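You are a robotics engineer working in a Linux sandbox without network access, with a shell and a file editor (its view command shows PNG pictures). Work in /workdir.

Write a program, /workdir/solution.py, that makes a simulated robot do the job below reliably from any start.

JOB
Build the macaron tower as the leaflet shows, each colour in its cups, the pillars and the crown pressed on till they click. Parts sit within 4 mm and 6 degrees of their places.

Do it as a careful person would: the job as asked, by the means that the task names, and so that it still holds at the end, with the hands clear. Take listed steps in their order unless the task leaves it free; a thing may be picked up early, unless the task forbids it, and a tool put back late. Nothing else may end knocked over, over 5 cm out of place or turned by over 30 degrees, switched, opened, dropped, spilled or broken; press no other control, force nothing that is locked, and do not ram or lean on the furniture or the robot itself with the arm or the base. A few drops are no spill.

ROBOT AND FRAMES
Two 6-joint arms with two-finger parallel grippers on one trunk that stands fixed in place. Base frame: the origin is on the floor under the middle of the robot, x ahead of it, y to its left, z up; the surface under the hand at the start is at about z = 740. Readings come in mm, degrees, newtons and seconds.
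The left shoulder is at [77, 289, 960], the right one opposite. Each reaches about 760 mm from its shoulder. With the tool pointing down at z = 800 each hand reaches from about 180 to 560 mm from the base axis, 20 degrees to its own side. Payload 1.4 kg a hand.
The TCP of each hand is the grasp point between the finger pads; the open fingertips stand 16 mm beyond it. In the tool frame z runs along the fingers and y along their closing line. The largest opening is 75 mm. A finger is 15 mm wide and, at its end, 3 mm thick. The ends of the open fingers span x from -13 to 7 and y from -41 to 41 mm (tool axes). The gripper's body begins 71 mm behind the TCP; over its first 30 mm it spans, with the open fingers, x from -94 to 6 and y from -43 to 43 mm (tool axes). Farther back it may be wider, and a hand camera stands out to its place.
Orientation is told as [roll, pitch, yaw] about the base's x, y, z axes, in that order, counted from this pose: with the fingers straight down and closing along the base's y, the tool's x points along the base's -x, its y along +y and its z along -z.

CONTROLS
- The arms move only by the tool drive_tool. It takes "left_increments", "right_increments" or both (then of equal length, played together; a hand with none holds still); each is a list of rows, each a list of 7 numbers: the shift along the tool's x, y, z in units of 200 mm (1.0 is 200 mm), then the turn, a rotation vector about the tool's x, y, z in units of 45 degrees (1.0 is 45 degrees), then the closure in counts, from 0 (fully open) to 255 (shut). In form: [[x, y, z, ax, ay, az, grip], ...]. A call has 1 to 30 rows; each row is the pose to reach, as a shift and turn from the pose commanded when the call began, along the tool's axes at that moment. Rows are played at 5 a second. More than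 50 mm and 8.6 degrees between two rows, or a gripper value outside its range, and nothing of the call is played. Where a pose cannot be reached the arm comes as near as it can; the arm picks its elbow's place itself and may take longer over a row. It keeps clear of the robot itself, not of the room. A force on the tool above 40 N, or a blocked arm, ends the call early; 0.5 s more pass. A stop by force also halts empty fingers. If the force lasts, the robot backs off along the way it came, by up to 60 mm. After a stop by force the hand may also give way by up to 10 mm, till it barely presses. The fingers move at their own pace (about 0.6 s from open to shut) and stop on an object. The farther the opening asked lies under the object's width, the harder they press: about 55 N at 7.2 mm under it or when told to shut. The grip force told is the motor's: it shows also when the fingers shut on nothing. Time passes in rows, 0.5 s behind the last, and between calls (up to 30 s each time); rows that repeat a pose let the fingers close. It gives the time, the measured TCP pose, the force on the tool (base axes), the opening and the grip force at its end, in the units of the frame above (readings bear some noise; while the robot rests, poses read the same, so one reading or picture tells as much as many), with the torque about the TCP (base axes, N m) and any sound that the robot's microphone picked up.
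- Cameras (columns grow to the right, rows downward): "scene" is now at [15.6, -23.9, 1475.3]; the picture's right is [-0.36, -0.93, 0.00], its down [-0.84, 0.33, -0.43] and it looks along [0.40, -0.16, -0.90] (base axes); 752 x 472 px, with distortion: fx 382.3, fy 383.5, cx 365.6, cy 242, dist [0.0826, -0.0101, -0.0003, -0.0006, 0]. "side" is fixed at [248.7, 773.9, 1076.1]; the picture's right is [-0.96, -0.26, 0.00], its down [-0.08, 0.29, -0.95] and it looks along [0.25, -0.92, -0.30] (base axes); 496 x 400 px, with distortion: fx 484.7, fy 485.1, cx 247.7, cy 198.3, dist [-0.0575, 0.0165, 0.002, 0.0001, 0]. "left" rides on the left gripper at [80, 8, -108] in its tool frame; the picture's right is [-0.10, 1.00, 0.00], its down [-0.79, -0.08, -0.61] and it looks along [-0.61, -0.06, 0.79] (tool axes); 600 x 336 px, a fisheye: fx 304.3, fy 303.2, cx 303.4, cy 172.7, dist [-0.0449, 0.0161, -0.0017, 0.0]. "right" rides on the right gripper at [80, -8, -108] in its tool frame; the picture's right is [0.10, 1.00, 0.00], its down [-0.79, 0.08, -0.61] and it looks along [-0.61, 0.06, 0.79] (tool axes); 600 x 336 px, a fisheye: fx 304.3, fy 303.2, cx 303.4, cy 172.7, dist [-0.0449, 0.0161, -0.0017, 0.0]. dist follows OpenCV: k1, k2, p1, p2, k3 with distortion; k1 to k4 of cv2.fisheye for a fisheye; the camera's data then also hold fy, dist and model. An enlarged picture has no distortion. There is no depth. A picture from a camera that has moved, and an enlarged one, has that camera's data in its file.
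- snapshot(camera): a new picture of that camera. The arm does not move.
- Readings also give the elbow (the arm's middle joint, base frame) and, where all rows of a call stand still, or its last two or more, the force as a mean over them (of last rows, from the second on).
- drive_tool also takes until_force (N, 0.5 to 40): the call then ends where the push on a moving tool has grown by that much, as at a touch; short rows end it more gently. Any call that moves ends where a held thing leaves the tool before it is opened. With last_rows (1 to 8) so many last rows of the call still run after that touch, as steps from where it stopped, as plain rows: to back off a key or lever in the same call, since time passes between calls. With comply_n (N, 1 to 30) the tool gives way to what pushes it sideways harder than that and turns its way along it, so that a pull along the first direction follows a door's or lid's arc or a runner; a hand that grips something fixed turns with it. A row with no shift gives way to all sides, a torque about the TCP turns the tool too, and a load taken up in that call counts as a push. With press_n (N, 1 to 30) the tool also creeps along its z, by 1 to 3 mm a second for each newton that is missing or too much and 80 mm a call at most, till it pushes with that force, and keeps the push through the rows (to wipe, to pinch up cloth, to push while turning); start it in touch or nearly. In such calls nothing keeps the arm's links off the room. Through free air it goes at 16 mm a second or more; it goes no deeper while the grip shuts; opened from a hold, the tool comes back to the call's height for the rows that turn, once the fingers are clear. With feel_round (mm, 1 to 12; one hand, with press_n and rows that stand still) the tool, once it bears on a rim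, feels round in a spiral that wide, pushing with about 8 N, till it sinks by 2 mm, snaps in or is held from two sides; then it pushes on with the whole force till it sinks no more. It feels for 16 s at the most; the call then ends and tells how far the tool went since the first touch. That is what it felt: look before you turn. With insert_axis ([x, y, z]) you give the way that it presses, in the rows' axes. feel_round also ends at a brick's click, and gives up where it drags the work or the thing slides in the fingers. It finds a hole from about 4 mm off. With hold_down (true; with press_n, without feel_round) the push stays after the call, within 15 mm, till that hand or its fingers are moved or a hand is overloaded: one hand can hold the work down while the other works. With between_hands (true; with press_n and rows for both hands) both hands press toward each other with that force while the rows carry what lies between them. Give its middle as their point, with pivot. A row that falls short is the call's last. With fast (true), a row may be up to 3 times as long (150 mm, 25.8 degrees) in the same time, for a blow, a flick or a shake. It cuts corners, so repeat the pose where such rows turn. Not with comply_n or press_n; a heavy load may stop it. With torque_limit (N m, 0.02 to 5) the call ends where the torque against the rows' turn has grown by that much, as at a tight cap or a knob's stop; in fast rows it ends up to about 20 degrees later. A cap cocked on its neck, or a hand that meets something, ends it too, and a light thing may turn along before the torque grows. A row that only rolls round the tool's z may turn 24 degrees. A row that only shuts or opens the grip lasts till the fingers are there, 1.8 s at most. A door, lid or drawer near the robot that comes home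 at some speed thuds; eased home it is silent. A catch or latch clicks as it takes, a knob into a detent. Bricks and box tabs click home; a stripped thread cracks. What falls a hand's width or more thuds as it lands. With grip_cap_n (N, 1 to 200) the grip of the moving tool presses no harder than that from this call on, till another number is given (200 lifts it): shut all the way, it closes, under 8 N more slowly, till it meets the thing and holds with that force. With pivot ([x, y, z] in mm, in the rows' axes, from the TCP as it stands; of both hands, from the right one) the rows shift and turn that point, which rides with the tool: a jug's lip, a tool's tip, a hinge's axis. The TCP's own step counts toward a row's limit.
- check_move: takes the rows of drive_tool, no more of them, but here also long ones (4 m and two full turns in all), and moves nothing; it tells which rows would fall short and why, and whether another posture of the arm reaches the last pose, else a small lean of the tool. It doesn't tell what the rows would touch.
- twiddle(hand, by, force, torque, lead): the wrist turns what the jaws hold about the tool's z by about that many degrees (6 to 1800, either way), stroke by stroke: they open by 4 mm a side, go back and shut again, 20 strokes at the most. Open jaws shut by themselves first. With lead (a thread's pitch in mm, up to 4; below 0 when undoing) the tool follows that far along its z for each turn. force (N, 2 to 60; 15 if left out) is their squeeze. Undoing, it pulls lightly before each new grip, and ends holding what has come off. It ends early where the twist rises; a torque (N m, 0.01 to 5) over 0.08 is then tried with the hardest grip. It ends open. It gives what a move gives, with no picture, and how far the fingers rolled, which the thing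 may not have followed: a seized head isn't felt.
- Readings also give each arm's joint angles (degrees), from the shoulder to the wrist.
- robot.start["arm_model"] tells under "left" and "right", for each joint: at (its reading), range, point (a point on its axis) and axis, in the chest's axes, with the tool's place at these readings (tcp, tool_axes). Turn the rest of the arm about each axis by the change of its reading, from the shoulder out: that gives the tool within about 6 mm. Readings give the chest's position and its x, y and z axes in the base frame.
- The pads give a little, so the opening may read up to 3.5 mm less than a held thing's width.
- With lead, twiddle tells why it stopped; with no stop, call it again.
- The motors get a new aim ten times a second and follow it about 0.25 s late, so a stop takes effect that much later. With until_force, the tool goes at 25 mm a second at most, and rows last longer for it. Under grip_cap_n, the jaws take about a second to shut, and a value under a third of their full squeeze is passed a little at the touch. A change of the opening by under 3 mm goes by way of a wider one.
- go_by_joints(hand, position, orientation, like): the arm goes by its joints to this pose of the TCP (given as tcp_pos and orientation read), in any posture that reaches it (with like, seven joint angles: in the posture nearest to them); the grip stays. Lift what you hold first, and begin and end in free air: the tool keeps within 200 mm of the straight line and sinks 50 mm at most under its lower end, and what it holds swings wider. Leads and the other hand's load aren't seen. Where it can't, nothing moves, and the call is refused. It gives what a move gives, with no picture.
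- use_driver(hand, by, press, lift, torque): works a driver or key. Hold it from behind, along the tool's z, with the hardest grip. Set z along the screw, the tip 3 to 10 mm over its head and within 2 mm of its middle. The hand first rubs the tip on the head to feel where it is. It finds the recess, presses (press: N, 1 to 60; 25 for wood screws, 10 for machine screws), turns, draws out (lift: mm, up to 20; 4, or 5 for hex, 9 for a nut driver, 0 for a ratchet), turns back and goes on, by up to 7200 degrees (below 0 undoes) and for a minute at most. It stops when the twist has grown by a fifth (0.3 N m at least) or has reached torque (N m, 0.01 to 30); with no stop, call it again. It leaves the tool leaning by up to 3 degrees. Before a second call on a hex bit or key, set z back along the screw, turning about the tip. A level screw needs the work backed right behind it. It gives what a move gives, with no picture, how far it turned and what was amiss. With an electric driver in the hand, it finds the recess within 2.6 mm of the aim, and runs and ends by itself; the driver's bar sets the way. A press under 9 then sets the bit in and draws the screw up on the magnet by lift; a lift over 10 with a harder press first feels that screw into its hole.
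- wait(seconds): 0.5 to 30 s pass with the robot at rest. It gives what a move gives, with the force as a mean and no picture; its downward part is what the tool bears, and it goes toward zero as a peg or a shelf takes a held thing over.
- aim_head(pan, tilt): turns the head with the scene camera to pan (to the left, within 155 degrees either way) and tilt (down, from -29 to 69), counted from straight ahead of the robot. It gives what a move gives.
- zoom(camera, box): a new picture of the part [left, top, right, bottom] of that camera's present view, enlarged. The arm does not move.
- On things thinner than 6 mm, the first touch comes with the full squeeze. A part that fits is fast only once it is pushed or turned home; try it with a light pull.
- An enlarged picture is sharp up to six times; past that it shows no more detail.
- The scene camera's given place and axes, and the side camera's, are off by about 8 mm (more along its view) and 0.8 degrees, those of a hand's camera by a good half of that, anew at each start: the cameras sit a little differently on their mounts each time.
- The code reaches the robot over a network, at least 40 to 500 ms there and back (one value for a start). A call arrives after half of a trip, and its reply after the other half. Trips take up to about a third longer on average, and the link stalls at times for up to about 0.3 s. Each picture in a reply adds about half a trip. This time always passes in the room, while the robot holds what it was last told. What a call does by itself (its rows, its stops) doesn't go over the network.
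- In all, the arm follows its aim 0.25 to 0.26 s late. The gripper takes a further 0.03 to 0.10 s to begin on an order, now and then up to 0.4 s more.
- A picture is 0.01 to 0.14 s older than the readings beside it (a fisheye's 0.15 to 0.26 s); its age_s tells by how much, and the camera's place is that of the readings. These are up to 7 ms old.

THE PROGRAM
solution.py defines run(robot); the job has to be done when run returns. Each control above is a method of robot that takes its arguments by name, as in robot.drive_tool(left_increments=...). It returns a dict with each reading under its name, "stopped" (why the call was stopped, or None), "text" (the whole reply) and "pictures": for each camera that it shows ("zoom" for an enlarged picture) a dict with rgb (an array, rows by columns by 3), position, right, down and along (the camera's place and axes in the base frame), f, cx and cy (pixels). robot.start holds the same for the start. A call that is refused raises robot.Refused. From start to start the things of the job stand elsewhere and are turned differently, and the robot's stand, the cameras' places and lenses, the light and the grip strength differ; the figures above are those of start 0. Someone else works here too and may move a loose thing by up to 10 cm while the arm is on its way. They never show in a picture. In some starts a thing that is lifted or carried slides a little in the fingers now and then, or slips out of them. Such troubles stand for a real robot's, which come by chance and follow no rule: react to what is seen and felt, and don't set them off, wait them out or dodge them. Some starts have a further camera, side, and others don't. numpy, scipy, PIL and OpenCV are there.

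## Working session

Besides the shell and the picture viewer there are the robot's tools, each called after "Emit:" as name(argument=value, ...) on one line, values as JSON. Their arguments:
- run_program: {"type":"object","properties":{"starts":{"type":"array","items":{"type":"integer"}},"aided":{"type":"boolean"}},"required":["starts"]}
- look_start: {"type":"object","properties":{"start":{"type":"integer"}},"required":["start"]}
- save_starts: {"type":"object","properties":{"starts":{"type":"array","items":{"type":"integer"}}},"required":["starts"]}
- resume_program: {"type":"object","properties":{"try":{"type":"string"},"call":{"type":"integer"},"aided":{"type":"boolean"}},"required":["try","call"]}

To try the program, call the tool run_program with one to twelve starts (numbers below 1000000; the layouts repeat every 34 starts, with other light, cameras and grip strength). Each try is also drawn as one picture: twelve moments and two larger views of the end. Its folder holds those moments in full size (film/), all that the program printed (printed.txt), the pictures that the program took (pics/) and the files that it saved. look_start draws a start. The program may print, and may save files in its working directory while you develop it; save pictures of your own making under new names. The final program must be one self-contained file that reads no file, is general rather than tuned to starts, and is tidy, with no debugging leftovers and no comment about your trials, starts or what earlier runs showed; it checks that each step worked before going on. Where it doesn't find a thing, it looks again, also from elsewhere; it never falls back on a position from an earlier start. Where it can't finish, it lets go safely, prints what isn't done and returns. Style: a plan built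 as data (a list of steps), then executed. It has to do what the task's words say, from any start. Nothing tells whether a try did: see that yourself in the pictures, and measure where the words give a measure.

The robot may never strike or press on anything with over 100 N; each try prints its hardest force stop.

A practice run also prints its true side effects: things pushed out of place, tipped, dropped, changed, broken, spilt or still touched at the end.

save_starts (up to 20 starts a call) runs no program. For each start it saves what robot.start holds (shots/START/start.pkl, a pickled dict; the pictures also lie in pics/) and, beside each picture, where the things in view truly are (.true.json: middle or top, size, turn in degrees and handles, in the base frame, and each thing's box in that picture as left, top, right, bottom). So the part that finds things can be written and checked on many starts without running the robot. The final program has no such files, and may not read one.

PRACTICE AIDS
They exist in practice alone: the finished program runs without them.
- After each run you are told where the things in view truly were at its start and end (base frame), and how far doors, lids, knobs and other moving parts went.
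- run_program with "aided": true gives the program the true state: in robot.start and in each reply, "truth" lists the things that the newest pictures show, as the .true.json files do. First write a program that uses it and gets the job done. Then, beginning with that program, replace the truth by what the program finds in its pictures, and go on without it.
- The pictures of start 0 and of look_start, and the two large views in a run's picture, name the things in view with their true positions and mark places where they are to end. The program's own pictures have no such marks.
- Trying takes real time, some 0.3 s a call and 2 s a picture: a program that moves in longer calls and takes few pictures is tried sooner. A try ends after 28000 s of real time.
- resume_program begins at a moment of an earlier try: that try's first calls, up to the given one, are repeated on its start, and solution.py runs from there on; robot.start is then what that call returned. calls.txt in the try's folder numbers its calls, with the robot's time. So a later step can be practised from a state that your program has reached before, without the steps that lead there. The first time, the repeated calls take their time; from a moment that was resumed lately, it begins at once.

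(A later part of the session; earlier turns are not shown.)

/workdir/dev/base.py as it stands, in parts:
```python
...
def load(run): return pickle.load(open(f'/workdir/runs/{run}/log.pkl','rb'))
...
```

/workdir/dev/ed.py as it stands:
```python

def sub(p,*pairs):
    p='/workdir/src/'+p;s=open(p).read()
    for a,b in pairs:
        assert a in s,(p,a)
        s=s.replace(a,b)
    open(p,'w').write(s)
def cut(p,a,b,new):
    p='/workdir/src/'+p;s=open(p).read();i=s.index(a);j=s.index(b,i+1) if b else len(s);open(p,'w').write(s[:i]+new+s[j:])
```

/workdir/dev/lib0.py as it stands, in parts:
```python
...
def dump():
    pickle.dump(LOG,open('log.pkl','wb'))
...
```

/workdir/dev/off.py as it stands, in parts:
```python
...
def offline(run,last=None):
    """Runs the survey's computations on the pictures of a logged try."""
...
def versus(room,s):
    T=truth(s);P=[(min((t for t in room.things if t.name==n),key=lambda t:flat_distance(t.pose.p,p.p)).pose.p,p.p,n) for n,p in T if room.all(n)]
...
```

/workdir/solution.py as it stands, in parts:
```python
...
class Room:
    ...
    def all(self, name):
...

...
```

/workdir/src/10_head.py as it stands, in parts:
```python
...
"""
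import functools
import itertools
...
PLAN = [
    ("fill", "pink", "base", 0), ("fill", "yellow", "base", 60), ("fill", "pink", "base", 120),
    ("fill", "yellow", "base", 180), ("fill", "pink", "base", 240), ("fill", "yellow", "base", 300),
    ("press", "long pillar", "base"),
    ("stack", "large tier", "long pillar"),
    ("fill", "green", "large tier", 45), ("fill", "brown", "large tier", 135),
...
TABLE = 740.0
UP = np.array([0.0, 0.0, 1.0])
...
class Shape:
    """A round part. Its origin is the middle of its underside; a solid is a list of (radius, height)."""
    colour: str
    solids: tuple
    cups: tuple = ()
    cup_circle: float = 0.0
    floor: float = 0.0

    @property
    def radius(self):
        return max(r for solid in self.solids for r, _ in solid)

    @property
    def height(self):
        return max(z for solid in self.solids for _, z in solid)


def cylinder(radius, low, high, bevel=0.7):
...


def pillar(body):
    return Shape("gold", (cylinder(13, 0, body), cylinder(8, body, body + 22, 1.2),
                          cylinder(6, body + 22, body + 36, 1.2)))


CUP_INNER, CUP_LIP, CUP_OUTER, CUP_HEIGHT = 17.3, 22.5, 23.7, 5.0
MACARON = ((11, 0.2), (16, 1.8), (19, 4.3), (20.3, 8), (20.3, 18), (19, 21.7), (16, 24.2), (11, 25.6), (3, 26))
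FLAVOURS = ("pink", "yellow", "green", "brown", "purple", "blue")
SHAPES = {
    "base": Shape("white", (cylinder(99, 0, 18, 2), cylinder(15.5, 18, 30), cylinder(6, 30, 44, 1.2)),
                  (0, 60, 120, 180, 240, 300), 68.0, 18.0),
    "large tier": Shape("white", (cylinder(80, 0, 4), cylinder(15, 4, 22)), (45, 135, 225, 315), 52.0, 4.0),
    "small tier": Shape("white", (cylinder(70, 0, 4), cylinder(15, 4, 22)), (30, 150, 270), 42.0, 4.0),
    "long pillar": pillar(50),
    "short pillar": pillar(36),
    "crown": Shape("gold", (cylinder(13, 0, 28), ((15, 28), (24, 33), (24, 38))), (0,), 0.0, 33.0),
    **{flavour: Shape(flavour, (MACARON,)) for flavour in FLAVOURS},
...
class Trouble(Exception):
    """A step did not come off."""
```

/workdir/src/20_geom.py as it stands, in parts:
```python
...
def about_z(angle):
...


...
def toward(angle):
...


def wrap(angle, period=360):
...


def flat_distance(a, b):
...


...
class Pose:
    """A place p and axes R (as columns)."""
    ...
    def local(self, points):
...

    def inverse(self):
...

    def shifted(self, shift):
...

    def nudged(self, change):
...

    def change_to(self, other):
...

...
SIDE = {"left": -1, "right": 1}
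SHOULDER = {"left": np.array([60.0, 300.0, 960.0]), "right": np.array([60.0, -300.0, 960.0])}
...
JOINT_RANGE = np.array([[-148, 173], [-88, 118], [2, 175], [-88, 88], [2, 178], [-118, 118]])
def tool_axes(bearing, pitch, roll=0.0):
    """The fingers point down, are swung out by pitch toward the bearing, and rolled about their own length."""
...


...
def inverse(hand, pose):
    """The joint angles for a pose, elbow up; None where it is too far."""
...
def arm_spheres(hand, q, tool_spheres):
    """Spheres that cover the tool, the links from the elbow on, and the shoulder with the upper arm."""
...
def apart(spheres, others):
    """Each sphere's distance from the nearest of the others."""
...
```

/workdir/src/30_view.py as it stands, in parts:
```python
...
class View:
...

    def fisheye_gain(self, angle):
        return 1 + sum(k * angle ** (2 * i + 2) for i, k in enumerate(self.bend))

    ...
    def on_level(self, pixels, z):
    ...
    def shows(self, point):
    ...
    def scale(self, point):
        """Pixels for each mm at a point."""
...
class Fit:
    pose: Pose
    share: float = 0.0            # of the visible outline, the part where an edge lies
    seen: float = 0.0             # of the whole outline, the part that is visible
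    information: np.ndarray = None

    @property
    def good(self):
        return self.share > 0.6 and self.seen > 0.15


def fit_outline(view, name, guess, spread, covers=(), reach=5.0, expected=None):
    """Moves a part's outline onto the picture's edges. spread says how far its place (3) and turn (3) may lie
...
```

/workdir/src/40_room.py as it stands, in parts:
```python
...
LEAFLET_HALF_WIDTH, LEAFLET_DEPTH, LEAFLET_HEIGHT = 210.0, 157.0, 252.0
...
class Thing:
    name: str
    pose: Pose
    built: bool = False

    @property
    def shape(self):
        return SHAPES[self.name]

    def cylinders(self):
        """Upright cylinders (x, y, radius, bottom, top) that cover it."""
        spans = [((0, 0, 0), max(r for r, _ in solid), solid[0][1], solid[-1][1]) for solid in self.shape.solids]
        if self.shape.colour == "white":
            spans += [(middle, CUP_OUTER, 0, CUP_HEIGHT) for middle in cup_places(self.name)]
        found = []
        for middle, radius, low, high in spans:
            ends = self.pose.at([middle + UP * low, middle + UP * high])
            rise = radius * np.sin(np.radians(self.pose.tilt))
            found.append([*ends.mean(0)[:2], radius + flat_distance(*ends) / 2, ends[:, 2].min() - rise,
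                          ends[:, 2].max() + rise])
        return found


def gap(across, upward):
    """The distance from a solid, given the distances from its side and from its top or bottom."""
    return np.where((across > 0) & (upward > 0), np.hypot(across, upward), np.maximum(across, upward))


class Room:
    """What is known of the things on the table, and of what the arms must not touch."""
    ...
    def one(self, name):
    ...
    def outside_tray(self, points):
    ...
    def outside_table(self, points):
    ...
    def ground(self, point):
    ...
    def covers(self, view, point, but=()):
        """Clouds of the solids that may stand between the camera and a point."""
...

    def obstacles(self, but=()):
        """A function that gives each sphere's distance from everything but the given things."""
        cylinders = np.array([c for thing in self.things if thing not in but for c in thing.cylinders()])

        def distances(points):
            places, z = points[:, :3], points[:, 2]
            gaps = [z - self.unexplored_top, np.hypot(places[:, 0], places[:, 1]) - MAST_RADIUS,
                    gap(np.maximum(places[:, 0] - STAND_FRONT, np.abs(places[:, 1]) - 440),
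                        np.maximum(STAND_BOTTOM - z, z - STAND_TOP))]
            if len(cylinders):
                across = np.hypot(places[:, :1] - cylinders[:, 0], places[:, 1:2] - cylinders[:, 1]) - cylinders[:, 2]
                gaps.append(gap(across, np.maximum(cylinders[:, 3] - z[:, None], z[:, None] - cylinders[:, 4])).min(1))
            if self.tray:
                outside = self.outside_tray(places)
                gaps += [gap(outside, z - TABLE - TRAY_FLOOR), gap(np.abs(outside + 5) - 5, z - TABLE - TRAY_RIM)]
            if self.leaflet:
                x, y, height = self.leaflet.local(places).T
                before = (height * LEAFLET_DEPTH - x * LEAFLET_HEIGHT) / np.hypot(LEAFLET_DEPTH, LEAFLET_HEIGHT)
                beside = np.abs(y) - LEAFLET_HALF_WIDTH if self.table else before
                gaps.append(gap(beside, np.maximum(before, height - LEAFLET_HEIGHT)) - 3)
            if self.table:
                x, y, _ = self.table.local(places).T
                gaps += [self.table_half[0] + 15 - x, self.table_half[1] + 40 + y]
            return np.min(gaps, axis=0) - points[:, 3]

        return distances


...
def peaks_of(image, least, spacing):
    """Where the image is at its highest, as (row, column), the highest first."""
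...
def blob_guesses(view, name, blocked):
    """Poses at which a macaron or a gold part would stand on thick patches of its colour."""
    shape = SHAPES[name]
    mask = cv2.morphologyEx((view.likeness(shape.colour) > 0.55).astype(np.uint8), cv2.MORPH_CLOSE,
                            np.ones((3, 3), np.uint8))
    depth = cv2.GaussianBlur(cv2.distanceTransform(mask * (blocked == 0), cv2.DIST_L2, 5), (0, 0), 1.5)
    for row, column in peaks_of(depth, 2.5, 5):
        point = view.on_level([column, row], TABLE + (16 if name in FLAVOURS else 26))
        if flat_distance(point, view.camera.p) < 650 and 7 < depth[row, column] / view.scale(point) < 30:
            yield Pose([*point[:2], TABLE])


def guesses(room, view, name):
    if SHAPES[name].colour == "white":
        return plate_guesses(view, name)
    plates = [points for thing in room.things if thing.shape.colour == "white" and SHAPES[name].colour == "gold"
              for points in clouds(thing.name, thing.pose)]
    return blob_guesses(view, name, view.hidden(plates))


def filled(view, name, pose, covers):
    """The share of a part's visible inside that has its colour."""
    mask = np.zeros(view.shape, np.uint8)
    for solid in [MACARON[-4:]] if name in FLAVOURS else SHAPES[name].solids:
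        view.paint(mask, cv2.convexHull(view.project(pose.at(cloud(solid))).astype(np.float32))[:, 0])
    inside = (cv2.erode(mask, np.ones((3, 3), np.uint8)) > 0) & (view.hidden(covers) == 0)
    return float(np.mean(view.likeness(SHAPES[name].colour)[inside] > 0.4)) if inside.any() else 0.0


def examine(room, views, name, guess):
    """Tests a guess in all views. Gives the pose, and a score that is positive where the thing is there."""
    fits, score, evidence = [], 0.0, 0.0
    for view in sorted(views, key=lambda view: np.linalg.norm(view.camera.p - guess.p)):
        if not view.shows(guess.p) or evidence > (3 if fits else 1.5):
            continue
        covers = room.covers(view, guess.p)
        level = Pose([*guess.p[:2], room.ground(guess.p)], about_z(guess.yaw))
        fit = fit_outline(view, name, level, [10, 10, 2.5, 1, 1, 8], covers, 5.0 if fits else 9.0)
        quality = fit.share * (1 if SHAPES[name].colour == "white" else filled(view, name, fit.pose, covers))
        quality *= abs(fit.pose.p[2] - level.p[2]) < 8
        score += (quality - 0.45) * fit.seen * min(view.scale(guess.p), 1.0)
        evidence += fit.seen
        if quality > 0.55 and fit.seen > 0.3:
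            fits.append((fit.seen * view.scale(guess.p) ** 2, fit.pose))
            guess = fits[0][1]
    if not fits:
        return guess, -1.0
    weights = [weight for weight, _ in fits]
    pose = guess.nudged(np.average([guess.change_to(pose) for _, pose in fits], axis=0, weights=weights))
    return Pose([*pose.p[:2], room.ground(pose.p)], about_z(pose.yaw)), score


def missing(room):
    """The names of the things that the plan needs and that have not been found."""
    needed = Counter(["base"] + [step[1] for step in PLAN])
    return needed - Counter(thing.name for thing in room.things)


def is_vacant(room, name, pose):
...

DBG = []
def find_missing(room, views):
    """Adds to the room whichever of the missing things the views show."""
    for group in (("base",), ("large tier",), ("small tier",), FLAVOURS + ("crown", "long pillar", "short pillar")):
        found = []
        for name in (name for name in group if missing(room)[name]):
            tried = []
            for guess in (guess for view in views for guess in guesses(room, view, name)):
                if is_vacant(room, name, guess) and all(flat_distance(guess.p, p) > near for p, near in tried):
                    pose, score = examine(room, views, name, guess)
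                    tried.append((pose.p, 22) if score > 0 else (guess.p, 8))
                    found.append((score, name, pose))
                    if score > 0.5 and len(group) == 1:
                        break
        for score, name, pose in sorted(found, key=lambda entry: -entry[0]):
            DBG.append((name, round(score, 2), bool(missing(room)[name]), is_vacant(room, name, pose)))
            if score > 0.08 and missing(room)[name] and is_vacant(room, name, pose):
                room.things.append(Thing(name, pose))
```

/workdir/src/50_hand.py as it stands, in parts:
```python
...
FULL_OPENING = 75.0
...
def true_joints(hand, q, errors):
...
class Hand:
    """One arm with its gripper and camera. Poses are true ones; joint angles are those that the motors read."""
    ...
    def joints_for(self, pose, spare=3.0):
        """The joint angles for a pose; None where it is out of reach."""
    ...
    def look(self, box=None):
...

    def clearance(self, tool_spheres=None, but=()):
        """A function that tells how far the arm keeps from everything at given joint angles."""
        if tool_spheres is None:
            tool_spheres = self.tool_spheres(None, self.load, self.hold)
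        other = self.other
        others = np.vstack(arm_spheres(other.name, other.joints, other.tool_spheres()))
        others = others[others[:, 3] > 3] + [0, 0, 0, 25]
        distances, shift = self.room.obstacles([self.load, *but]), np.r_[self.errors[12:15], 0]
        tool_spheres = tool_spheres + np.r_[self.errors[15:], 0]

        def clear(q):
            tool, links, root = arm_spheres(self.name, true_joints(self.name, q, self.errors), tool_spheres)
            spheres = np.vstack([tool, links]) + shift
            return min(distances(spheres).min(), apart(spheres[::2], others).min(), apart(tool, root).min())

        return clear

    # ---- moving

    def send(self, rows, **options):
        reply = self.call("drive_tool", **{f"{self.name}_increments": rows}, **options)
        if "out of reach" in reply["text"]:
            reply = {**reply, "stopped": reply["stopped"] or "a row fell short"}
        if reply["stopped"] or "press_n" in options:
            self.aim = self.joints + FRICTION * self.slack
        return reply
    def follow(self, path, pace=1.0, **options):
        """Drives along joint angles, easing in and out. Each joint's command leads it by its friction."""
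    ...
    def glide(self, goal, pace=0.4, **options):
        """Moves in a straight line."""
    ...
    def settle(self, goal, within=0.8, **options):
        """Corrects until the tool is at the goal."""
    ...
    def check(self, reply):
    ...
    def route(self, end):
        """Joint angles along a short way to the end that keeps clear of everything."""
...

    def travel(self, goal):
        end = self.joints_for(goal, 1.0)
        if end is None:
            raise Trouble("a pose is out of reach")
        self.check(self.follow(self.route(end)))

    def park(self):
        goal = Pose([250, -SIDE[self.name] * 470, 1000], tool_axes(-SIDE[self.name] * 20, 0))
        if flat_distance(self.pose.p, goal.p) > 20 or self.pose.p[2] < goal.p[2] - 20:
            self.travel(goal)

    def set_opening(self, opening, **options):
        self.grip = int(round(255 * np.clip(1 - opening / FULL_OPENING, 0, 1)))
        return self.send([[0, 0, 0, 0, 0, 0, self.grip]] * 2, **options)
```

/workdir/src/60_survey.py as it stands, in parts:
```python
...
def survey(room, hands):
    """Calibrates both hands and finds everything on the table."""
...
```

View /workdir/dev/t.png

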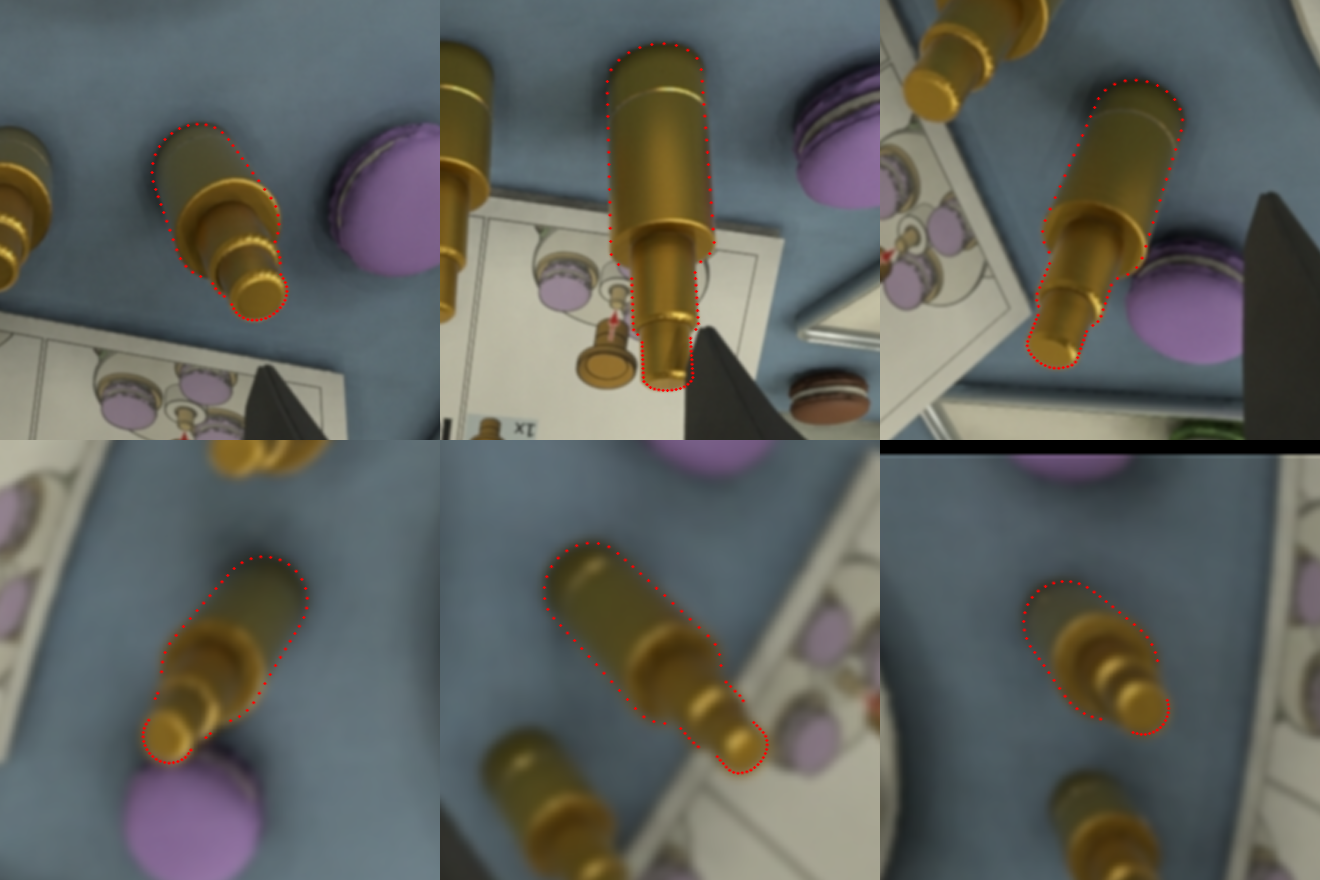

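```bash
cd /workdir && cat > dev/p1.py <<'E'
exec(open('/workdir/dev/ed.py').read())
sub('10_head.py',
('''(cylinder(13, 0, body), cylinder(8, body, body + 22, 1.2),
                          cylinder(6, body + 22, body + 36, 1.2)))''','''(cylinder(12.7, 0, body), cylinder(7.7, body, body + 22, 1.2),
                          cylinder(5.7, body + 22, body + 35.7, 1.2)), seat=body)'''),
('pillar(50)','pillar(54)'),('pillar(36)','pillar(38)'),
('MACARON = ((11, 0.2), (16, 1.8), (19, 4.3), (20.3, 8), (20.3, 18), (19, 21.7), (16, 24.2), (11, 25.6), (3, 26))',
 'MACARON = ((10, 0), (17, 2), (19.8, 4.5), (20.8, 8), (20.8, 18), (19.8, 21.5), (17, 24), (10, 26))'),
('''Shape("gold", (cylinder(13, 0, 28), ((15, 28), (24, 33), (24, 38))), (0,), 0.0, 33.0)''','''Shape("gold", (cylinder(12.7, 0, 36), cylinder(24.1, 36, 43)), (0,), 0.0, 38.0)'''),
('''    floor: float = 0.0
''','''    floor: float = 0.0        # the height of the cups' floors
    seat: float = 0.0         # the height at which the tower's next part sits
'''),
('68.0, 18.0)','68.0, 18.0, 30.0)'),('52.0, 4.0)','52.0, 4.0, 22.0)'),('42.0, 4.0)','42.0, 4.0, 22.0)'),
)
sub('40_room.py',('DBG = []\n',''),("            DBG.append((name, round(score, 2), bool(missing(room)[name]), is_vacant(room, name, pose)))\n",''),('MACARON[-4:]','MACARON[-3:]'))
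E
python3 dev/p1.py; python3 - <<'E'
import json,glob
for s in range(34):
    T={}
    for f in glob.glob(f'/workdir/shots/{s}/pics/*.true.json'):
        for t in json.load(open(f))['things']: T[(t['name'],tuple(t['centre']))]=t
    x=[(t['name'][:6],t['tilt'],t['centre'][2]) for t in T.values() if t['tilt']>1]
    print(s,len(T),x,end='; ')
E
cat > dev/b3.py <<'E'
exec(open('/workdir/dev/off.py').read())
t=time.time();room,H,views,shots,S=offline('012_start31');print(time.time()-t,dict(missing(room)))
pickle.dump((room,H,views,shots),open('dev/c31.pkl','wb'))
x,r,n=versus(room,31);print(x,np.linalg.norm(r,axis=1))
E
python3 dev/b3.py
```

```text
0 16 []; 1 16 [('purple', 11, 755.0)]; 2 16 []; 3 16 []; 4 16 []; 5 16 [('yellow', 2, 757.0)]; 6 16 [('green ', 2, 757.0)]; 7 16 []; 8 16 [('purple', 12, 755.0)]; 9 16 [('brown ', 3, 758.0)]; 10 16 [('pink d', 11, 755.0)]; 11 16 [('pink d', 2, 757.0), ('yellow', 2, 757.0), ('pink d', 12, 755.0)]; 12 16 []; 13 16 [('yellow', 12, 755.0)]; 14 16 [('pink d', 12, 755.0), ('brown ', 3, 757.0)]; 15 16 [('yellow', 12, 755.0)]; 16 16 []; 17 16 [('yellow', 2, 757.0)]; 18 16 [('yellow', 3, 757.0), ('yellow', 11, 755.0)]; 19 16 [('pink d', 12, 755.0), ('brown ', 12, 755.0)]; 20 16 []; 21 16 [('green ', 11, 755.0)]; 22 16 []; 23 16 [('yellow', 2, 757.0)]; 24 16 [('yellow', 10, 755.0), ('purple', 3, 757.0)]; 25 16 [('pink d', 11, 755.0), ('green ', 12, 755.0), ('green ', 2, 757.0)]; 26 16 [('pink d', 12, 755.0), ('pink d', 3, 758.0)]; 27 16 []; 28 16 [('yellow', 10, 755.0), ('green ', 10, 755.0), ('brown ', 9, 754.0)]; 29 16 [('purple', 2, 757.0)]; 30 16 [('brown ', 12, 755.0), ('purple', 9, 754.0)]; 31 16 [('pink d', 12, 755.0), ('green ', 2, 757.0), ('green ', 2, 757.0)]; 32 16 [('pink d', 10, 755.0)]; 33 16 [('yellow', 12, 755.0)]; 13.914527177810669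 {'long pillar': 1}
[ 7.82 -6.25 -0.51] [1.63 1.64 2.1  0.91 0.53 0.25 0.39 0.38 2.04 0.38 1.26 0.67 0.85 0.28 1.46 1.13]
```

```bash
cd /workdir && cat > dev/b4.py <<'E'
exec(open('/workdir/dev/off.py').read())
room,H,views,shots=pickle.load(open('dev/c31.pkl','rb'))
print([(t.name,t.pose.p) for t in room.things if t.shape.colour=='gold'])
room.things=[t for t in room.things if t.shape.colour!='gold']
for name in ('long pillar','short pillar'):
    tried=[]
    for v in views:
        for g in guesses(room,v,name):
            if is_vacant(room,name,g) and all(flat_distance(g.p,p)>n for p,n in tried):
                pose,score=examine(room,views,name,g);tried.append((pose.p,22) if score>0 else (g.p,8))
                if flat_distance(g.p,[430,-215])<90: print(name,v.call,g.p,pose.p,round(score,2),is_vacant(room,name,pose))
p=Pose([425,-188,740])
for v in views:
    if v.shows(p.p):
        f=fit_outline(v,'long pillar',p,[10,10,2.5,1,1,8],room.covers(v,p.p));print(v.call,f.pose.p,round(f.share,2),round(f.seen,2),round(filled(v,'long pillar',f.pose,room.covers(v,p.p)),2),round(v.scale(p.p),2))
E
python3 dev/b4.py
```

```text
[('crown', array([ 316.63, -417.25,  740.07])), ('short pillar', array([ 440.84, -243.29,  739.82]))]
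long pillar 4 [ 442.52 -185.16  740.  ] [ 442.52 -185.16  740.  ] -1.0 True
long pillar 4 [ 443.42 -244.07  740.  ] [ 443.42 -244.07  740.  ] -1.0 True
long pillar 7 [ 440.71 -176.29  740.  ] [ 440.71 -176.29  740.  ] -1.0 True
long pillar 9 [ 429.11 -174.71  740.  ] [ 429.11 -174.71  740.  ] -1.0 True
long pillar 13 [ 449.91 -181.6   740.  ] [ 449.91 -181.6   740.  ] -1.0 True
long pillar 15 [ 442.91 -193.36  740.  ] [ 442.91 -193.36  740.  ] -1.0 True
long pillar 17 [ 432.2  -193.71  740.  ] [ 432.2  -193.71  740.  ] -1.0 True
long pillar 28 [ 445.5  -202.14  740.  ] [ 445.5  -202.14  740.  ] -1.0 True
long pillar 30 [ 434.9  -220.76  740.  ] [ 434.9  -220.76  740.  ] -1.0 True
long pillar 30 [ 432.8  -160.66  740.  ] [ 432.8  -160.66  740.  ] -1.0 True
short pillar 4 [ 442.52 -185.16  740.  ] [ 442.52 -185.16  740.  ] -1.0 True
short pillar 4 [ 443.42 -244.07  740.  ] [ 441.58 -243.47  740.  ] 1.06 True
short pillar 7 [ 440.71 -176.29  740.  ] [ 440.71 -176.29  740.  ] -1.0 True
short pillar 9 [ 429.11 -174.71  740.  ] [ 429.11 -174.71  740.  ] -1.0 True
short pillar 13 [ 449.91 -181.6   740.  ] [ 449.91 -181.6   740.  ] -1.0 True
short pillar 15 [ 442.91 -193.36  740.  ] [ 442.91 -193.36  740.  ] -1.0 True
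short pillar 17 [ 432.2  -193.71  740.  ] [ 429.41 -190.18  740.  ] 0.17 True
short pillar 30 [ 434.9  -220.76  740.  ] [ 434.9  -220.76  740.  ] -1.0 True
short pillar 30 [ 432.8  -160.66  740.  ] [ 432.8  -160.66  740.  ] -1.0 True
short pillar 40 [ 450.65 -203.61  740.  ] [ 450.65 -203.61  740.  ] -1.0 True
4 [ 428.03 -188.35  738.06] 1.0 1.0 0.9 0.66
7 [ 425.93 -189.55  736.68] 0.97 1.0 0.93 0.63
9 [ 426.85 -186.69  739.88] 0.43 0.73 0.77 0.92
11 [ 429.74 -186.87  737.47] 1.0 1.0 0.94 0.78
13 [ 429.93 -187.24  736.5 ] 0.97 1.0 0.92 0.73
15 [ 428.19 -189.02  738.01] 1.0 1.0 0.93 0.81
17 [ 426.23 -188.5   739.57] 0.59 1.0 0.76 0.97
20 [ 428.47 -188.01  738.24] 1.0 1.0 0.9 0.71
22 [ 428.7  -186.6   737.62] 1.0 1.0 0.92 0.62
28 [ 427.78 -188.95  737.63] 1.0 1.0 0.94 0.68
30 [ 428.5  -183.76  738.86] 0.67 0.83 0.96 0.76
36 [ 428.73 -183.28  738.13] 0.62 0.92 0.95 0.67
38 [ 427.82 -188.59  737.41] 0.99 1.0 0.94 0.6
40 [ 426.96 -186.73  737.74] 0.97 0.89 0.95 0.68
42 [ 428.75 -192.8   740.84] 0.85 0.96 0.94 0.63
44 [ 425. -188.  740.] 0.0 0.18 0.5 0.55
46 [ 424.3  -180.23  738.51] 0.65 0.86 0.96 0.46
```

```bash
cd /workdir && cat > dev/p2.py <<'E'
exec(open('/workdir/dev/ed.py').read())
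cut('40_room.py','    for row, column in peaks_of(depth','def guesses','''    heights = [16] if name in FLAVOURS else np.arange(shape.solids[0][-1][1], 15, -18)
    for (row, column), height in itertools.product(peaks_of(depth, 2.5, 5), heights):
        point = view.on_level([column, row], TABLE + height)
        if flat_distance(point, view.camera.p) < 650 and 7 < depth[row, column] / view.scale(point) < 30:
            yield Pose([*point[:2], TABLE])


''')
cut('40_room.py','def examine','def missing','''def test_guess(room, view, name, guess, reach, but=()):
    """Fits a part that stands near the guess. Gives the fit, and how well it agrees with the picture (up to 1)."""
    covers = room.covers(view, guess.p, but)
    level = Pose([*guess.p[:2], room.ground(guess.p)], about_z(guess.yaw))
    fit = fit_outline(view, name, level, [10, 10, 2.5, 1, 1, 8], covers, reach)
    if abs(fit.pose.p[2] - level.p[2]) > 8 or not fit.share:
        return fit, 0.0
    return fit, fit.share * (1 if SHAPES[name].colour == "white" else filled(view, name, fit.pose, covers))


def examine(room, views, name, guess, source):
    """Tests a guess in the view that it came from, then in the nearest others. Gives the pose, and a score that
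    is positive where the thing is there."""
    fits, score, evidence = [], 0.0, 0.0
    for view in sorted(views, key=lambda view: (view is not source, np.linalg.norm(view.camera.p - guess.p))):
        if view.shows(guess.p) and evidence < 4:
            fit, quality = test_guess(room, view, name, guess, 6.0 if fits else 9.0)
            score += (quality - 0.45) * fit.seen * min(view.scale(guess.p), 1.0)
            evidence += fit.seen
            if quality > 0.55 and fit.seen > 0.3:
                fits.append((fit.seen * view.scale(guess.p) ** 2, fit.pose))
                guess = fits[0][1]
        if not fits:
            return guess, -1.0
    weights = [weight for weight, _ in fits]
    pose = guess.nudged(np.average([guess.change_to(pose) for _, pose in fits], axis=0, weights=weights))
    return Pose([*pose.p[:2], room.ground(pose.p)], about_z(pose.yaw)), score


''')
cut('40_room.py','        for name in (name for name in group if','        for score, name, pose in sorted','''        for name in (name for name in group if missing(room)[name]):
            settled = []
            for view, guess in ((view, guess) for view in views for guess in guesses(room, view, name)):
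                if is_vacant(room, name, guess) and all(flat_distance(guess.p, place) > 22 for place in settled):
                    pose, score = examine(room, views, name, guess, view)
                    found.append((score, name, pose))
                    if score > 0.3:
                        settled.append(pose.p)
                    if score > 0.5 and len(group) == 1:
                        break
''')
E
python3 dev/p2.py; python3 dev/b3.py
```

```text
18.233885765075684 {}
[ 7.67 -5.9  -0.43] [1.72 1.88 1.87 0.92 0.57 0.27 0.38 0.4  1.93 0.39 1.39 0.74 0.94 0.29 1.55 1.21]
```

```bash
cd /workdir && cat > dev/p3.py <<'E'
exec(open('/workdir/dev/ed.py').read())
cut('40_room.py','    def cylinders(self):','def gap(','''    def cylinders(self):
        """Upright cylinders (x, y, radius, bottom, top) that cover it."""
        found = []
        for solid in self.shape.solids:
            radius, ends = max(r for r, _ in solid), self.pose.at([UP * solid[0][1], UP * solid[-1][1]])
            rise = radius * np.sin(np.radians(self.pose.tilt))
            found.append([*ends.mean(0)[:2], radius + flat_distance(*ends) / 2, ends[:, 2].min() - rise,
                          ends[:, 2].max() + rise])
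        return found


''')
sub('40_room.py',
('''    built: bool = False
''','''    host: "Thing" = None      # the part of the tower that it has been put on
'''),
('''    def cylinders(self):''','''    @property
    def built(self):
        return self.name == "base" or self.host is not None

    def cylinders(self):'''),
('''    def obstacles(self, but=()):
        """A function that gives each sphere's distance from everything but the given things."""
        cylinders = np.array([c for thing in self.things if thing not in but for c in thing.cylinders()])
''','''    def obstacles(self, things):
        """A function that gives each sphere's distance from the furniture and the given things."""
        cylinders = np.array([c for thing in things for c in thing.cylinders()])
'''))
cut('50_hand.py','    def clearance(self','    # ---- moving','''    def gaps(self, tool_spheres, things, other_joints):
        """A function that tells, for given joint angles, how far each of the arm's spheres keeps from the things,
        the furniture, the other arm and its own shoulder."""
        others = np.vstack(arm_spheres(self.other.name, other_joints, self.other.tool_spheres()))
        others = others[others[:, 3] > 3] + [0, 0, 0, 25]
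        distances, shift = self.room.obstacles(things), np.r_[self.errors[12:15], 0]
        tool_spheres = tool_spheres + np.r_[self.errors[15:], 0]

        def at(q):
            tool, links, root = arm_spheres(self.name, true_joints(self.name, q, self.errors), tool_spheres)
            spheres = np.vstack([tool, links]) + shift
            found = np.minimum(distances(spheres), apart(spheres, others))
            found[:len(tool)] = np.minimum(found[:len(tool)], apart(tool, root))
            return found

        return at

    def clearance(self):
        """A function that tells how far the arm, as it is, keeps from everything at given joint angles."""
        gaps = self.gaps(self.tool_spheres(None, self.load, self.hold),
                         [thing for thing in self.room.things if thing is not self.load], self.other.joints)
        return lambda q: gaps(q).min()

''')
cut('50_hand.py','    def travel(self','','''    def travel(self, goal):
        end = self.joints_for(goal, 1.0)
        if end is None:
            raise Trouble("a pose is out of reach")
        self.check(self.follow(self.route(end)))

    @property
    def rest(self):
        return Pose([250, -SIDE[self.name] * 470, 1000], tool_axes(-SIDE[self.name] * 20, 0))

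    def park(self):
        if np.linalg.norm(self.pose.p - self.rest.p) > 30:
            self.travel(self.rest)

    def lower(self, goal):
        """Comes down on a goal from above, lining up on the way."""
        above = goal.shifted(9 * UP)
        self.check(self.glide(above))
        self.settle(above, 1.0)
        self.check(self.glide(goal, 0.2))

    def rise(self, height):
        self.check(self.glide(self.pose.shifted(height * UP)))

    def set_opening(self, opening, **options):
        self.grip = int(round(255 * np.clip(1 - opening / FULL_OPENING, 0, 1)))
        return self.send([[0, 0, 0, 0, 0, 0, self.grip]], **options)
''')
sub('30_view.py',('''    def fisheye_gain(self''','''    def in_tool_axes(self):
        view = copy.copy(self)
        view.tool, view.camera = Pose([0, 0, 0]), self.hand.mount
        return view

    def fisheye_gain(self'''))
sub('10_head.py',('import functools','import copy\nimport functools'))
E
python3 dev/p3.py
cat > src/70_grasp.py <<'E'
# ---------------------------------------------------------------------------------------------- choosing grasps

@dataclass(frozen=True)
class Grip:
    width: float      # of the part, where the pads hold it
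    low: float        # the fingertips' height above its underside
    depth: float      # where its axis crosses the fingers, along the tool's z
    rise: float       # how far above the grasp the hand stops to look
    force: float


GRIPS = {
    "large tier": Grip(30, 11, 11, 45, 60), "small tier": Grip(30, 11, 11, 45, 60),
    "long pillar": Grip(26, 30, 4, 80, 60), "short pillar": Grip(26, 15, 4, 78, 60),
    "crown": Grip(48, 29, 6, 45, 60),
    **{flavour: Grip(41, 7.5, 10.5, 45, 25) for flavour in FLAVOURS},
}
PLAY = 14.0       # how much wider than a part the fingers open
BEARINGS = np.arange(0, 360, 15)
FINGERTIP = np.array([(7, 0, 16), (-2.5, 0, 16), (-10.9, 0, 8)])
EASY_LEANS = (0, 10, 20, -10, 30, -20)
ALL_LEANS = EASY_LEANS + (38, -28, 45, 50)


def grasp_on(name, bearing, lean):
    """The tool's pose, in a part's own axes."""
    grip, axes = GRIPS[name], tool_axes(bearing, lean)
    x, y, _ = grip.depth * axes[:, 2]
    return Pose([-x, -y, grip.low - (FINGERTIP @ axes[2]).min()], axes)


class Site:
    """Tells how awkward it is for a hand to take or leave a part at a pose, among the given things."""

    def __init__(self, hand, name, pose, things):
        self.hand, self.name, self.pose, self.known = hand, name, pose, {}
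        spheres = hand.tool_spheres(GRIPS[name].width + PLAY)
        self.gaps = hand.gaps(spheres, [Thing(name, pose), *things], hand.other.joints_for(hand.other.rest))
        self.caution = np.clip(0.7 + np.hypot(spheres[:, 0], spheres[:, 2] - 16) / 60, 1, 3.2)

    def cost(self, grasp):
        worst = 0.0
        for share in (0, 1, 0.4):
            q = self.hand.joints_for((self.pose @ grasp).shifted(share * GRIPS[self.name].rise * UP), 4.0)
            if q is None or q[2] < 20:
                return np.inf
            gaps = self.gaps(q)
            room = min((gaps[:len(self.caution)] / self.caution).min(), gaps[len(self.caution):].min() / 3.5, 7.0)
            if room < 1.5:
                return np.inf
            spare = np.minimum(q - JOINT_RANGE[:, 0], JOINT_RANGE[:, 1] - q).min()
            strain = max(10 - spare, 0) / 2 + max(45 - q[2], 0) / 5 + abs(q[4] - 90) / 15 + abs(q[5]) / 70
            worst = max(worst, 30 / room - 30 / 7 + strain)
        return worst

    def costs(self, lean):
        """The cost from each bearing."""
        if lean not in self.known:
            self.known[lean] = np.array([self.cost(grasp_on(self.name, bearing, lean)) for bearing in BEARINGS])
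        return self.known[lean]


@dataclass
class Way:
    """How a thing is moved: by which hand, with which grasp, and to which pose."""
    cost: float
    hand: Hand
    grasp: Pose
    goal: Pose


def cheapest(ways):
    return min(filter(None, ways), key=lambda way: way.cost, default=None)


def way_between(start, end, leans):
    """The best way for a hand from one site to another. A tier has to arrive with its cups as they are wanted."""
    name, best = start.name, None
    period = 360 // len(SHAPES[name].cups) if SHAPES[name].colour == "white" else 15
    mismatch = np.where((BEARINGS[:, None] - BEARINGS) % period, np.inf, 0)
    for lean in leans:
        effort = abs(lean) / (6 if name in FLAVOURS else 3) + 2 * (start.hand.name == "left")
        if (best is None or effort < best.cost) and np.isfinite(start.costs(lean)).any():
            costs = effort + start.costs(lean)[:, None] + end.costs(lean) + mismatch
            take, put = np.unravel_index(costs.argmin(), costs.shape)
            if costs[take, put] < (best.cost if best else np.inf):
                goal = end.pose @ Pose([0, 0, 0], about_z(BEARINGS[put] - BEARINGS[take]))
                best = Way(costs[take, put], start.hand, grasp_on(name, BEARINGS[take], lean), goal)
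    return best


def free_spots(room, thing):
    """Level places with room for a thing, those that suit the right hand first."""
    spots = np.moveaxis(np.mgrid[215:640:28, -680:380:28, TABLE:TABLE + 1], 0, -1).reshape(-1, 3)
    others = [other for other in room.things if other is not thing]
    margin = np.min([np.hypot(*(spots - other.pose.p).T[:2]) - other.shape.radius - 20 * other.built
                     for other in others], axis=0)
    x, y, _ = room.leaflet.local(spots).T
    margin = np.min([margin, np.abs(room.outside_tray(spots) + 6) + 2, -room.outside_table(spots) - 10,
                     np.maximum(-x, np.abs(y) - LEAFLET_HALF_WIDTH)], axis=0) - thing.shape.radius
    cost = (0.25 * np.linalg.norm(spots - thing.pose.p, axis=1) + 2 * np.maximum(30 - margin, 0)
            + np.maximum(np.hypot(*(spots - SHOULDER["right"]).T[:2]) - 430, 0) + np.maximum(260 - spots[:, 0], 0))
    order = [index for index in np.argsort(cost) if margin[index] > 14]
    return [Pose([x, y, room.ground(np.array([x, y, z]))]) for x, y, z in spots[order]]


class Planner:
    """Finds ways to move one thing, among the given others."""

    def __init__(self, hands, thing, others):
        self.hands, self.thing, self.others = hands, thing, others
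        self.starts = self.sites(thing.pose)

    def sites(self, pose):
        return [Site(hand, self.thing.name, pose, self.others) for hand in self.hands]

    def way(self, starts, ends, leans):
        return cheapest(way_between(start, end, leans) for start, end in zip(starts, ends))

    def direct(self, goal):
        return self.way(self.starts, self.sites(goal), EASY_LEANS)

    def nearer(self, room, goal):
        """A way to a free spot from which the goal is easier."""
        ends, found, halfway = self.sites(goal), [], None
        for spot in free_spots(room, self.thing):
            if flat_distance(spot.p, self.thing.pose.p) > 60:
                sites = self.sites(Pose(spot.p, about_z(self.thing.pose.yaw)))
                way = self.way(self.starts, sites, ALL_LEANS)
                onward = way and self.way(self.sites(way.goal), ends, EASY_LEANS)
                halfway = halfway or way
                if onward:
                    way.cost += onward.cost
                    found.append(way)
            if len(found) == 5:
                break
        return cheapest(found) or halfway
E
cat > src/80_build.py <<'E'
# ---------------------------------------------------------------------------------------------- building

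PIN_LENGTH = 14.0


def place_for(step, room):
    """Where a step's part belongs."""
    action, _, host_name, *cup = step
    host = room.one(host_name)
    if action == "fill":
        offset = toward(cup[0]) * host.shape.cup_circle + UP * host.shape.floor
    else:
        offset = UP * host.shape.seat
    return Pose(host.pose.at(offset), room.one("base").pose.R)


def upright(pose):
    return Pose(pose.p, about_z(pose.yaw))


class Builder:
    def __init__(self, robot):
        self.room, readings = Room(), dict(robot.start)
        self.hands = right, left = [Hand(robot, name, readings, self.room) for name in ("right", "left")]
        right.other, left.other = left, right

    # ---- seeing

    def sight(self, view, thing, spread, reach=6.0):
        """The fit of a thing near where it is thought to be."""
        hand = view.hand
        if hand.load:
            hand.load.pose = view.tool @ hand.hold
        return fit_outline(view, thing.name, thing.pose, spread, self.room.covers(view, thing.pose.p, [thing]), reach)

    def sight_tower(self, view, part):
        """Corrects the tower's place by a sighting of one of its parts."""
        fit = self.sight(view, part, [3, 3, 1.2, 0.3, 0.3, 3], 4.0)
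        if fit.good:
            shift, spin = fit.pose.p - part.pose.p, about_z(wrap(fit.pose.yaw - part.pose.yaw))
            for thing in self.room.things:
                if thing.built:
                    thing.pose = thing.pose.shifted(shift)
            part.pose = Pose(part.pose.p, spin @ part.pose.R)
        return fit.good

    def sight_load(self, view):
        """Corrects how the load lies in the fingers."""
        hand = view.hand
        inside = view.in_tool_axes()
        fit = fit_outline(inside, hand.load.name, hand.hold, [1, 0.4, 1, 0.5, 1, 1], reach=3.0)
        if not fit.good:
            fit = fit_outline(inside, hand.load.name, hand.hold, [8, 1, 8, 2, 12, 8], reach=10.0)
        if not fit.good:
            raise Trouble(f"the {hand.load.name} does not show between the fingers")
        hand.hold = fit.pose

    # ---- handling

    def take(self, thing, way):
        hand, grip = way.hand, GRIPS[thing.name]
        hand.other.park()
        if abs(hand.opening - grip.width - PLAY) > 2:
            hand.set_opening(grip.width + PLAY)
        hand.travel((thing.pose @ way.grasp).shifted(grip.rise * UP))
        fit = self.sight(hand.look(), thing, [6, 6, 1.2, 0.5, 0.5, 4])
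        if not fit.good:
            raise Trouble(f"the {thing.name} is not where it was")
        thing.pose = upright(fit.pose)
        hand.lower(thing.pose @ way.grasp)
        hand.set_opening(0, grip_cap_n=grip.force)
        if not -5 < hand.opening - grip.width < 3:
            raise Trouble(f"the fingers did not close on the {thing.name}")
        hold = hand.pose.inverse() @ thing.pose
        hand.load, hand.hold, thing.host = thing, hold.shifted([0, -hold.local([0, 0, 0])[0] * 0 - hold.at(UP * grip.low)[1], 0]), None
        hand.rise(grip.rise)

    def let_go(self, hand):
        thing, grip = hand.load, GRIPS[hand.load.name]
        thing.pose = upright(hand.pose @ hand.hold)
        hand.set_opening(grip.width + PLAY)
        hand.load = None
        hand.rise(grip.rise)

    def put_down(self, way):
        hand = way.hand
        hand.travel(way.goal.shifted(40 * UP) @ hand.hold.inverse())
        self.sight_load(hand.look())
        hand.lower(way.goal @ hand.hold.inverse())
        self.let_go(hand)

    def line_up(self, step, way, height):
        """Brings the load above its place. Gives that place."""
        hand, host = way.hand, self.room.one(step[2])
        hand.travel(way.goal.shifted(height * UP) @ hand.hold.inverse())
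        view = hand.look()
        self.sight_load(view)
        self.sight_tower(view, host)
        return Pose(place_for(step, self.room).p, way.goal.R)

    def push(self, hand, force, **options):
        return hand.send([[0, 0, 0, 0, 0, 0, hand.grip]] * 10, press_n=force,
                         insert_axis=[float(v) for v in -hand.pose.R[2]], **options)

    def fill(self, step, way):
        hand = way.hand
        hand.lower(self.line_up(step, way, 35) @ hand.hold.inverse())

    def press(self, step, way):
        hand = way.hand
        goal = self.line_up(step, way, 50) @ hand.hold.inverse()
        above = goal.shifted((PIN_LENGTH + 3) * UP)
        hand.check(hand.glide(above))
        hand.settle(above, 0.5)
        hand.glide(goal.shifted(5 * UP), 0.1)
        self.push(hand, 25, feel_round=4)

    def stack(self, step, way):
        hand = way.hand
        goal = self.line_up(step, way, 60) @ hand.hold.inverse()
        above = goal.shifted((PIN_LENGTH + 22 + 3) * UP)
        hand.check(hand.glide(above))
        hand.settle(above, 0.5)
        for height in (25, 12, 0):
            hand.glide(goal.shifted(height * UP), 0.1)

    def planner(self, thing):
        return Planner(self.hands, thing, [other for other in self.room.things if other is not thing])

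    def carry_out(self, step):
        action, name, host_name = step[:3]
        while True:
            goal = place_for(step, self.room)
            loose = sorted((thing for thing in self.room.all(name) if not thing.built),
                           key=lambda thing: flat_distance(thing.pose.p, goal.p))
            thing = loose[0]
            planner = self.planner(thing)
            way = planner.direct(goal)
            if way:
                break
            way = planner.nearer(self.room, goal)
            if not way:
                raise Trouble(f"the {name} is out of reach")
            self.take(thing, way)
            self.put_down(way)
        self.take(thing, way)
        getattr(self, action)(step, way)
        self.let_go(way.hand)
        thing.host = self.room.one(host_name)
        view = way.hand.look()
        self.sight_tower(view, thing.host)
        place = place_for(step, self.room)
        if action == "stack":
            period = 360 / len(thing.shape.cups)
            thing.pose = Pose(thing.pose.p, about_z(place.yaw + wrap(thing.pose.yaw - place.yaw, period)))
        fit = self.sight(view, thing, [4, 4, 2, 1, 1, 4])
        self.verdict(thing, place, fit)
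        thing.pose = Pose(place.p, about_z(fit.pose.yaw))

    def verdict(self, thing, place, fit):
        pass

    def build(self):
        survey(self.room, {hand.name: hand for hand in self.hands})
        base = self.room.one("base")
        base.pose = Pose(base.pose.p, about_z(-90 + wrap(base.pose.yaw + 90, 60)))
        for step in PLAN:
            self.carry_out(step)
        for hand in self.hands:
            hand.park()


def run(robot):
    Builder(robot).build()
E
sed -i 's/-hold.local(\[0, 0, 0\])\[0\] \* 0 - hold/-hold/' src/80_build.py
cat > dev/b5.py <<'E'
exec(open('/workdir/dev/off.py').read())
room,H,views,shots=pickle.load(open('dev/c31.pkl','rb'))
base=room.one('base');base.pose=Pose(base.pose.p, about_z(-90 + wrap(base.pose.yaw + 90, 60)))
hands=[H['right'],H['left']]
def lean(w): return round(float(np.degrees(np.arccos(-w.grasp.R[2,2]))))
for step in PLAN:
    t0=time.time()
    for k in range(4):
        goal=place_for(step,room)
        thing=min((t for t in room.all(step[1]) if not t.built),key=lambda t:flat_distance(t.pose.p,goal.p))
        P=Planner(hands,thing,[t for t in room.things if t is not thing]);w=P.direct(goal);d=bool(w)
        w=w or P.nearer(room,goal)
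        if not w: print(step,'FAIL',thing.pose.p);break
        print(step,'direct' if d else 'stage',w.hand.name,lean(w),round(w.cost,1),thing.pose.p,w.goal.p,round(time.time()-t0,1))
        thing.pose=w.goal
        if d: break
    thing.pose=goal;thing.host=room.one(step[2])
E
python3 dev/b5.py
```

```text
('fill', 'pink', 'base', 0) FAIL [180.07 -73.5  742.08]
('fill', 'yellow', 'base', 60) direct right 30 8.1 [350.68 233.09 740.49] [ 350.99 -243.79  758.12] 0.2
('fill', 'pink', 'base', 120) direct right 0 0.9 [277.42 -15.28 743.72] [ 317.14 -184.81  758.12] 0.2
('fill', 'yellow', 'base', 180) direct left 20 5.9 [502.04 234.01 739.84] [ 249.14 -184.64  758.12] 0.2
('fill', 'pink', 'base', 240) direct right 10 5.8 [377.    50.82 743.65] [ 214.99 -243.44  758.12] 0.4
('fill', 'yellow', 'base', 300) stage left 20 7.6 [591.55 221.83 739.25] [299.  48. 744.] 1.6
('fill', 'yellow', 'base', 300) direct right 0 1.2 [299.  48. 744.] [ 248.83 -302.42  758.12] 1.9
('press', 'long pillar', 'base') direct right 0 1.1 [ 427.76 -188.67  739.81] [ 282.99 -243.62  770.12] 0.1
('stack', 'large tier', 'long pillar') direct right 0 0.9 [ 299.55 -614.64  740.1 ] [ 282.99 -243.62  824.12] 0.1
('fill', 'green', 'large tier', 45) direct right 0 0.8 [424.78 -38.71 743.52] [ 333.18 -257.2   828.12] 0.1
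('fill', 'brown', 'large tier', 135) direct right 0 11.5 [220.46 134.35 744.98] [ 296.57 -193.42  828.12] 0.3
('fill', 'green', 'large tier', 225) direct left 30 11.7 [533.81 109.55 742.55] [ 232.79 -230.03  828.12] 0.1
('fill', 'brown', 'large tier', 315) stage right 38 10.4 [619.36   6.14 737.7 ] [299.  48. 744.] 1.7
('fill', 'brown', 'large tier', 315) direct right 0 1.1 [299.  48. 744.] [ 269.4  -293.81  828.12] 2.0
('press', 'short pillar', 'large tier') direct right 0 1.4 [ 440.94 -243.87  739.82] [ 282.99 -243.62  846.12] 0.1
('stack', 'small tier', 'short pillar') direct right 30 13.0 [ 510.92 -665.79  740.04] [ 282.99 -243.62  884.12] 0.1
('fill', 'purple', 'small tier', 30) direct right 0 1.6 [ 419.47 -127.    738.69] [ 319.3  -264.71  888.12] 0.1
('fill', 'purple', 'small tier', 150) direct right 0 1.8 [335.48 110.72 743.56] [ 283.09 -201.62  888.12] 0.3
('fill', 'purple', 'small tier', 270) direct right 20 4.9 [256.7  214.26 741.22] [ 246.56 -264.52  888.12] 0.2
('press', 'crown', 'small tier') direct right 0 0.6 [ 316.23 -417.77  740.1 ] [ 282.99 -243.62  906.12] 0.1
('fill', 'blue', 'crown', 0) direct right 20 7.9 [513.43  18.98 742.75] [ 282.99 -243.62  944.12] 0.1
```

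```bash
cd /workdir && grep -l check_move dev/*.py; python3 - <<'E'
import pickle,glob
for f in sorted(glob.glob('/workdir/runs/*/log.pkl')):
    try: L=pickle.load(open(f,'rb'))
    except Exception as e: print(f,e);continue
    n=0
    for e in L:
        if isinstance(e,dict) and (e.get('c')=='check_move' or 'body' in e['r'].get('text','')) and n<2: print(f,e['c'],list(e['r'].keys())[:6],[l for l in e['r']['text'].split('\n') if not l.startswith(('left_','right_','chest','head'))]);n+=1
E
python3 - <<'E'
import json,glob,numpy as np
for s in range(34):
    T={}
    for f in glob.glob(f'/workdir/shots/{s}/pics/*.true.json'):
        for t in json.load(open(f))['things']: T[(t['name'],tuple(t['centre']))]=t
    x=[(int(t['centre'][0]),int(t['centre'][1])) for t in T.values() if t['centre'][0]<235]
    if x: print(s,x,end='; ')
E
```

```text
dev/e2.py
/workdir/runs/011_start0/log.pkl drive_tool ['stopped', 'text', 't', 'left_tcp_pos', 'left_orientation', 'left_contact_force'] ['t: 24.1', "right hand out of reach, approached as far as the arm can: row 8 (row 8: the arm would meet the robot's body; short by 6.0 mm and 6.0 degrees)", "right joints allow a turn about the tool's z of: [0.0, -90.0]"]
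/workdir/runs/011_start0/log.pkl drive_tool ['stopped', 'text', 't', 'left_tcp_pos', 'left_orientation', 'left_contact_force'] ['t: 25.3', "right hand out of reach, approached as far as the arm can: row 1 (row 1: the arm would meet the robot's body; short by 6.0 mm and 3.0 degrees)", "right joints allow a turn about the tool's z of: [0.0, -90.0]"]
/workdir/runs/012_start24/log.pkl drive_tool ['stopped', 'text', 't', 'left_tcp_pos', 'left_orientation', 'left_contact_force'] ['t: 19.1', "right hand out of reach, approached as far as the arm can: row 5 (row 5: the arm would meet the robot's body; short by 13.0 mm and 4.0 degrees)", "right joints allow a turn about the tool's z of: [0.0, -100.0]"]
/workdir/runs/012_start24/log.pkl drive_tool ['stopped', 'text', 't', 'left_tcp_pos', 'left_orientation', 'left_contact_force'] ['t: 20.3', "right hand out of reach, approached as far as the arm can: row 1 (row 1: the arm would meet the robot's body; short by 7.0 mm and 3.0 degrees)", "right joints allow a turn about the tool's z of: [0.0, -110.0]"]
3 [(233, 259)]; 5 [(231, 13)]; 7 [(205, -97)]; 10 [(197, -42), (202, -189)]; 13 [(192, -262), (227, 275)]; 14 [(225, -527), (197, 207), (210, -17), (232, -124)]; 15 [(195, -53)]; 18 [(227, 47)]; 20 [(227, 273), (226, -172)]; 28 [(234, 120)]; 31 [(187, -77), (230, 129)]; 
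```

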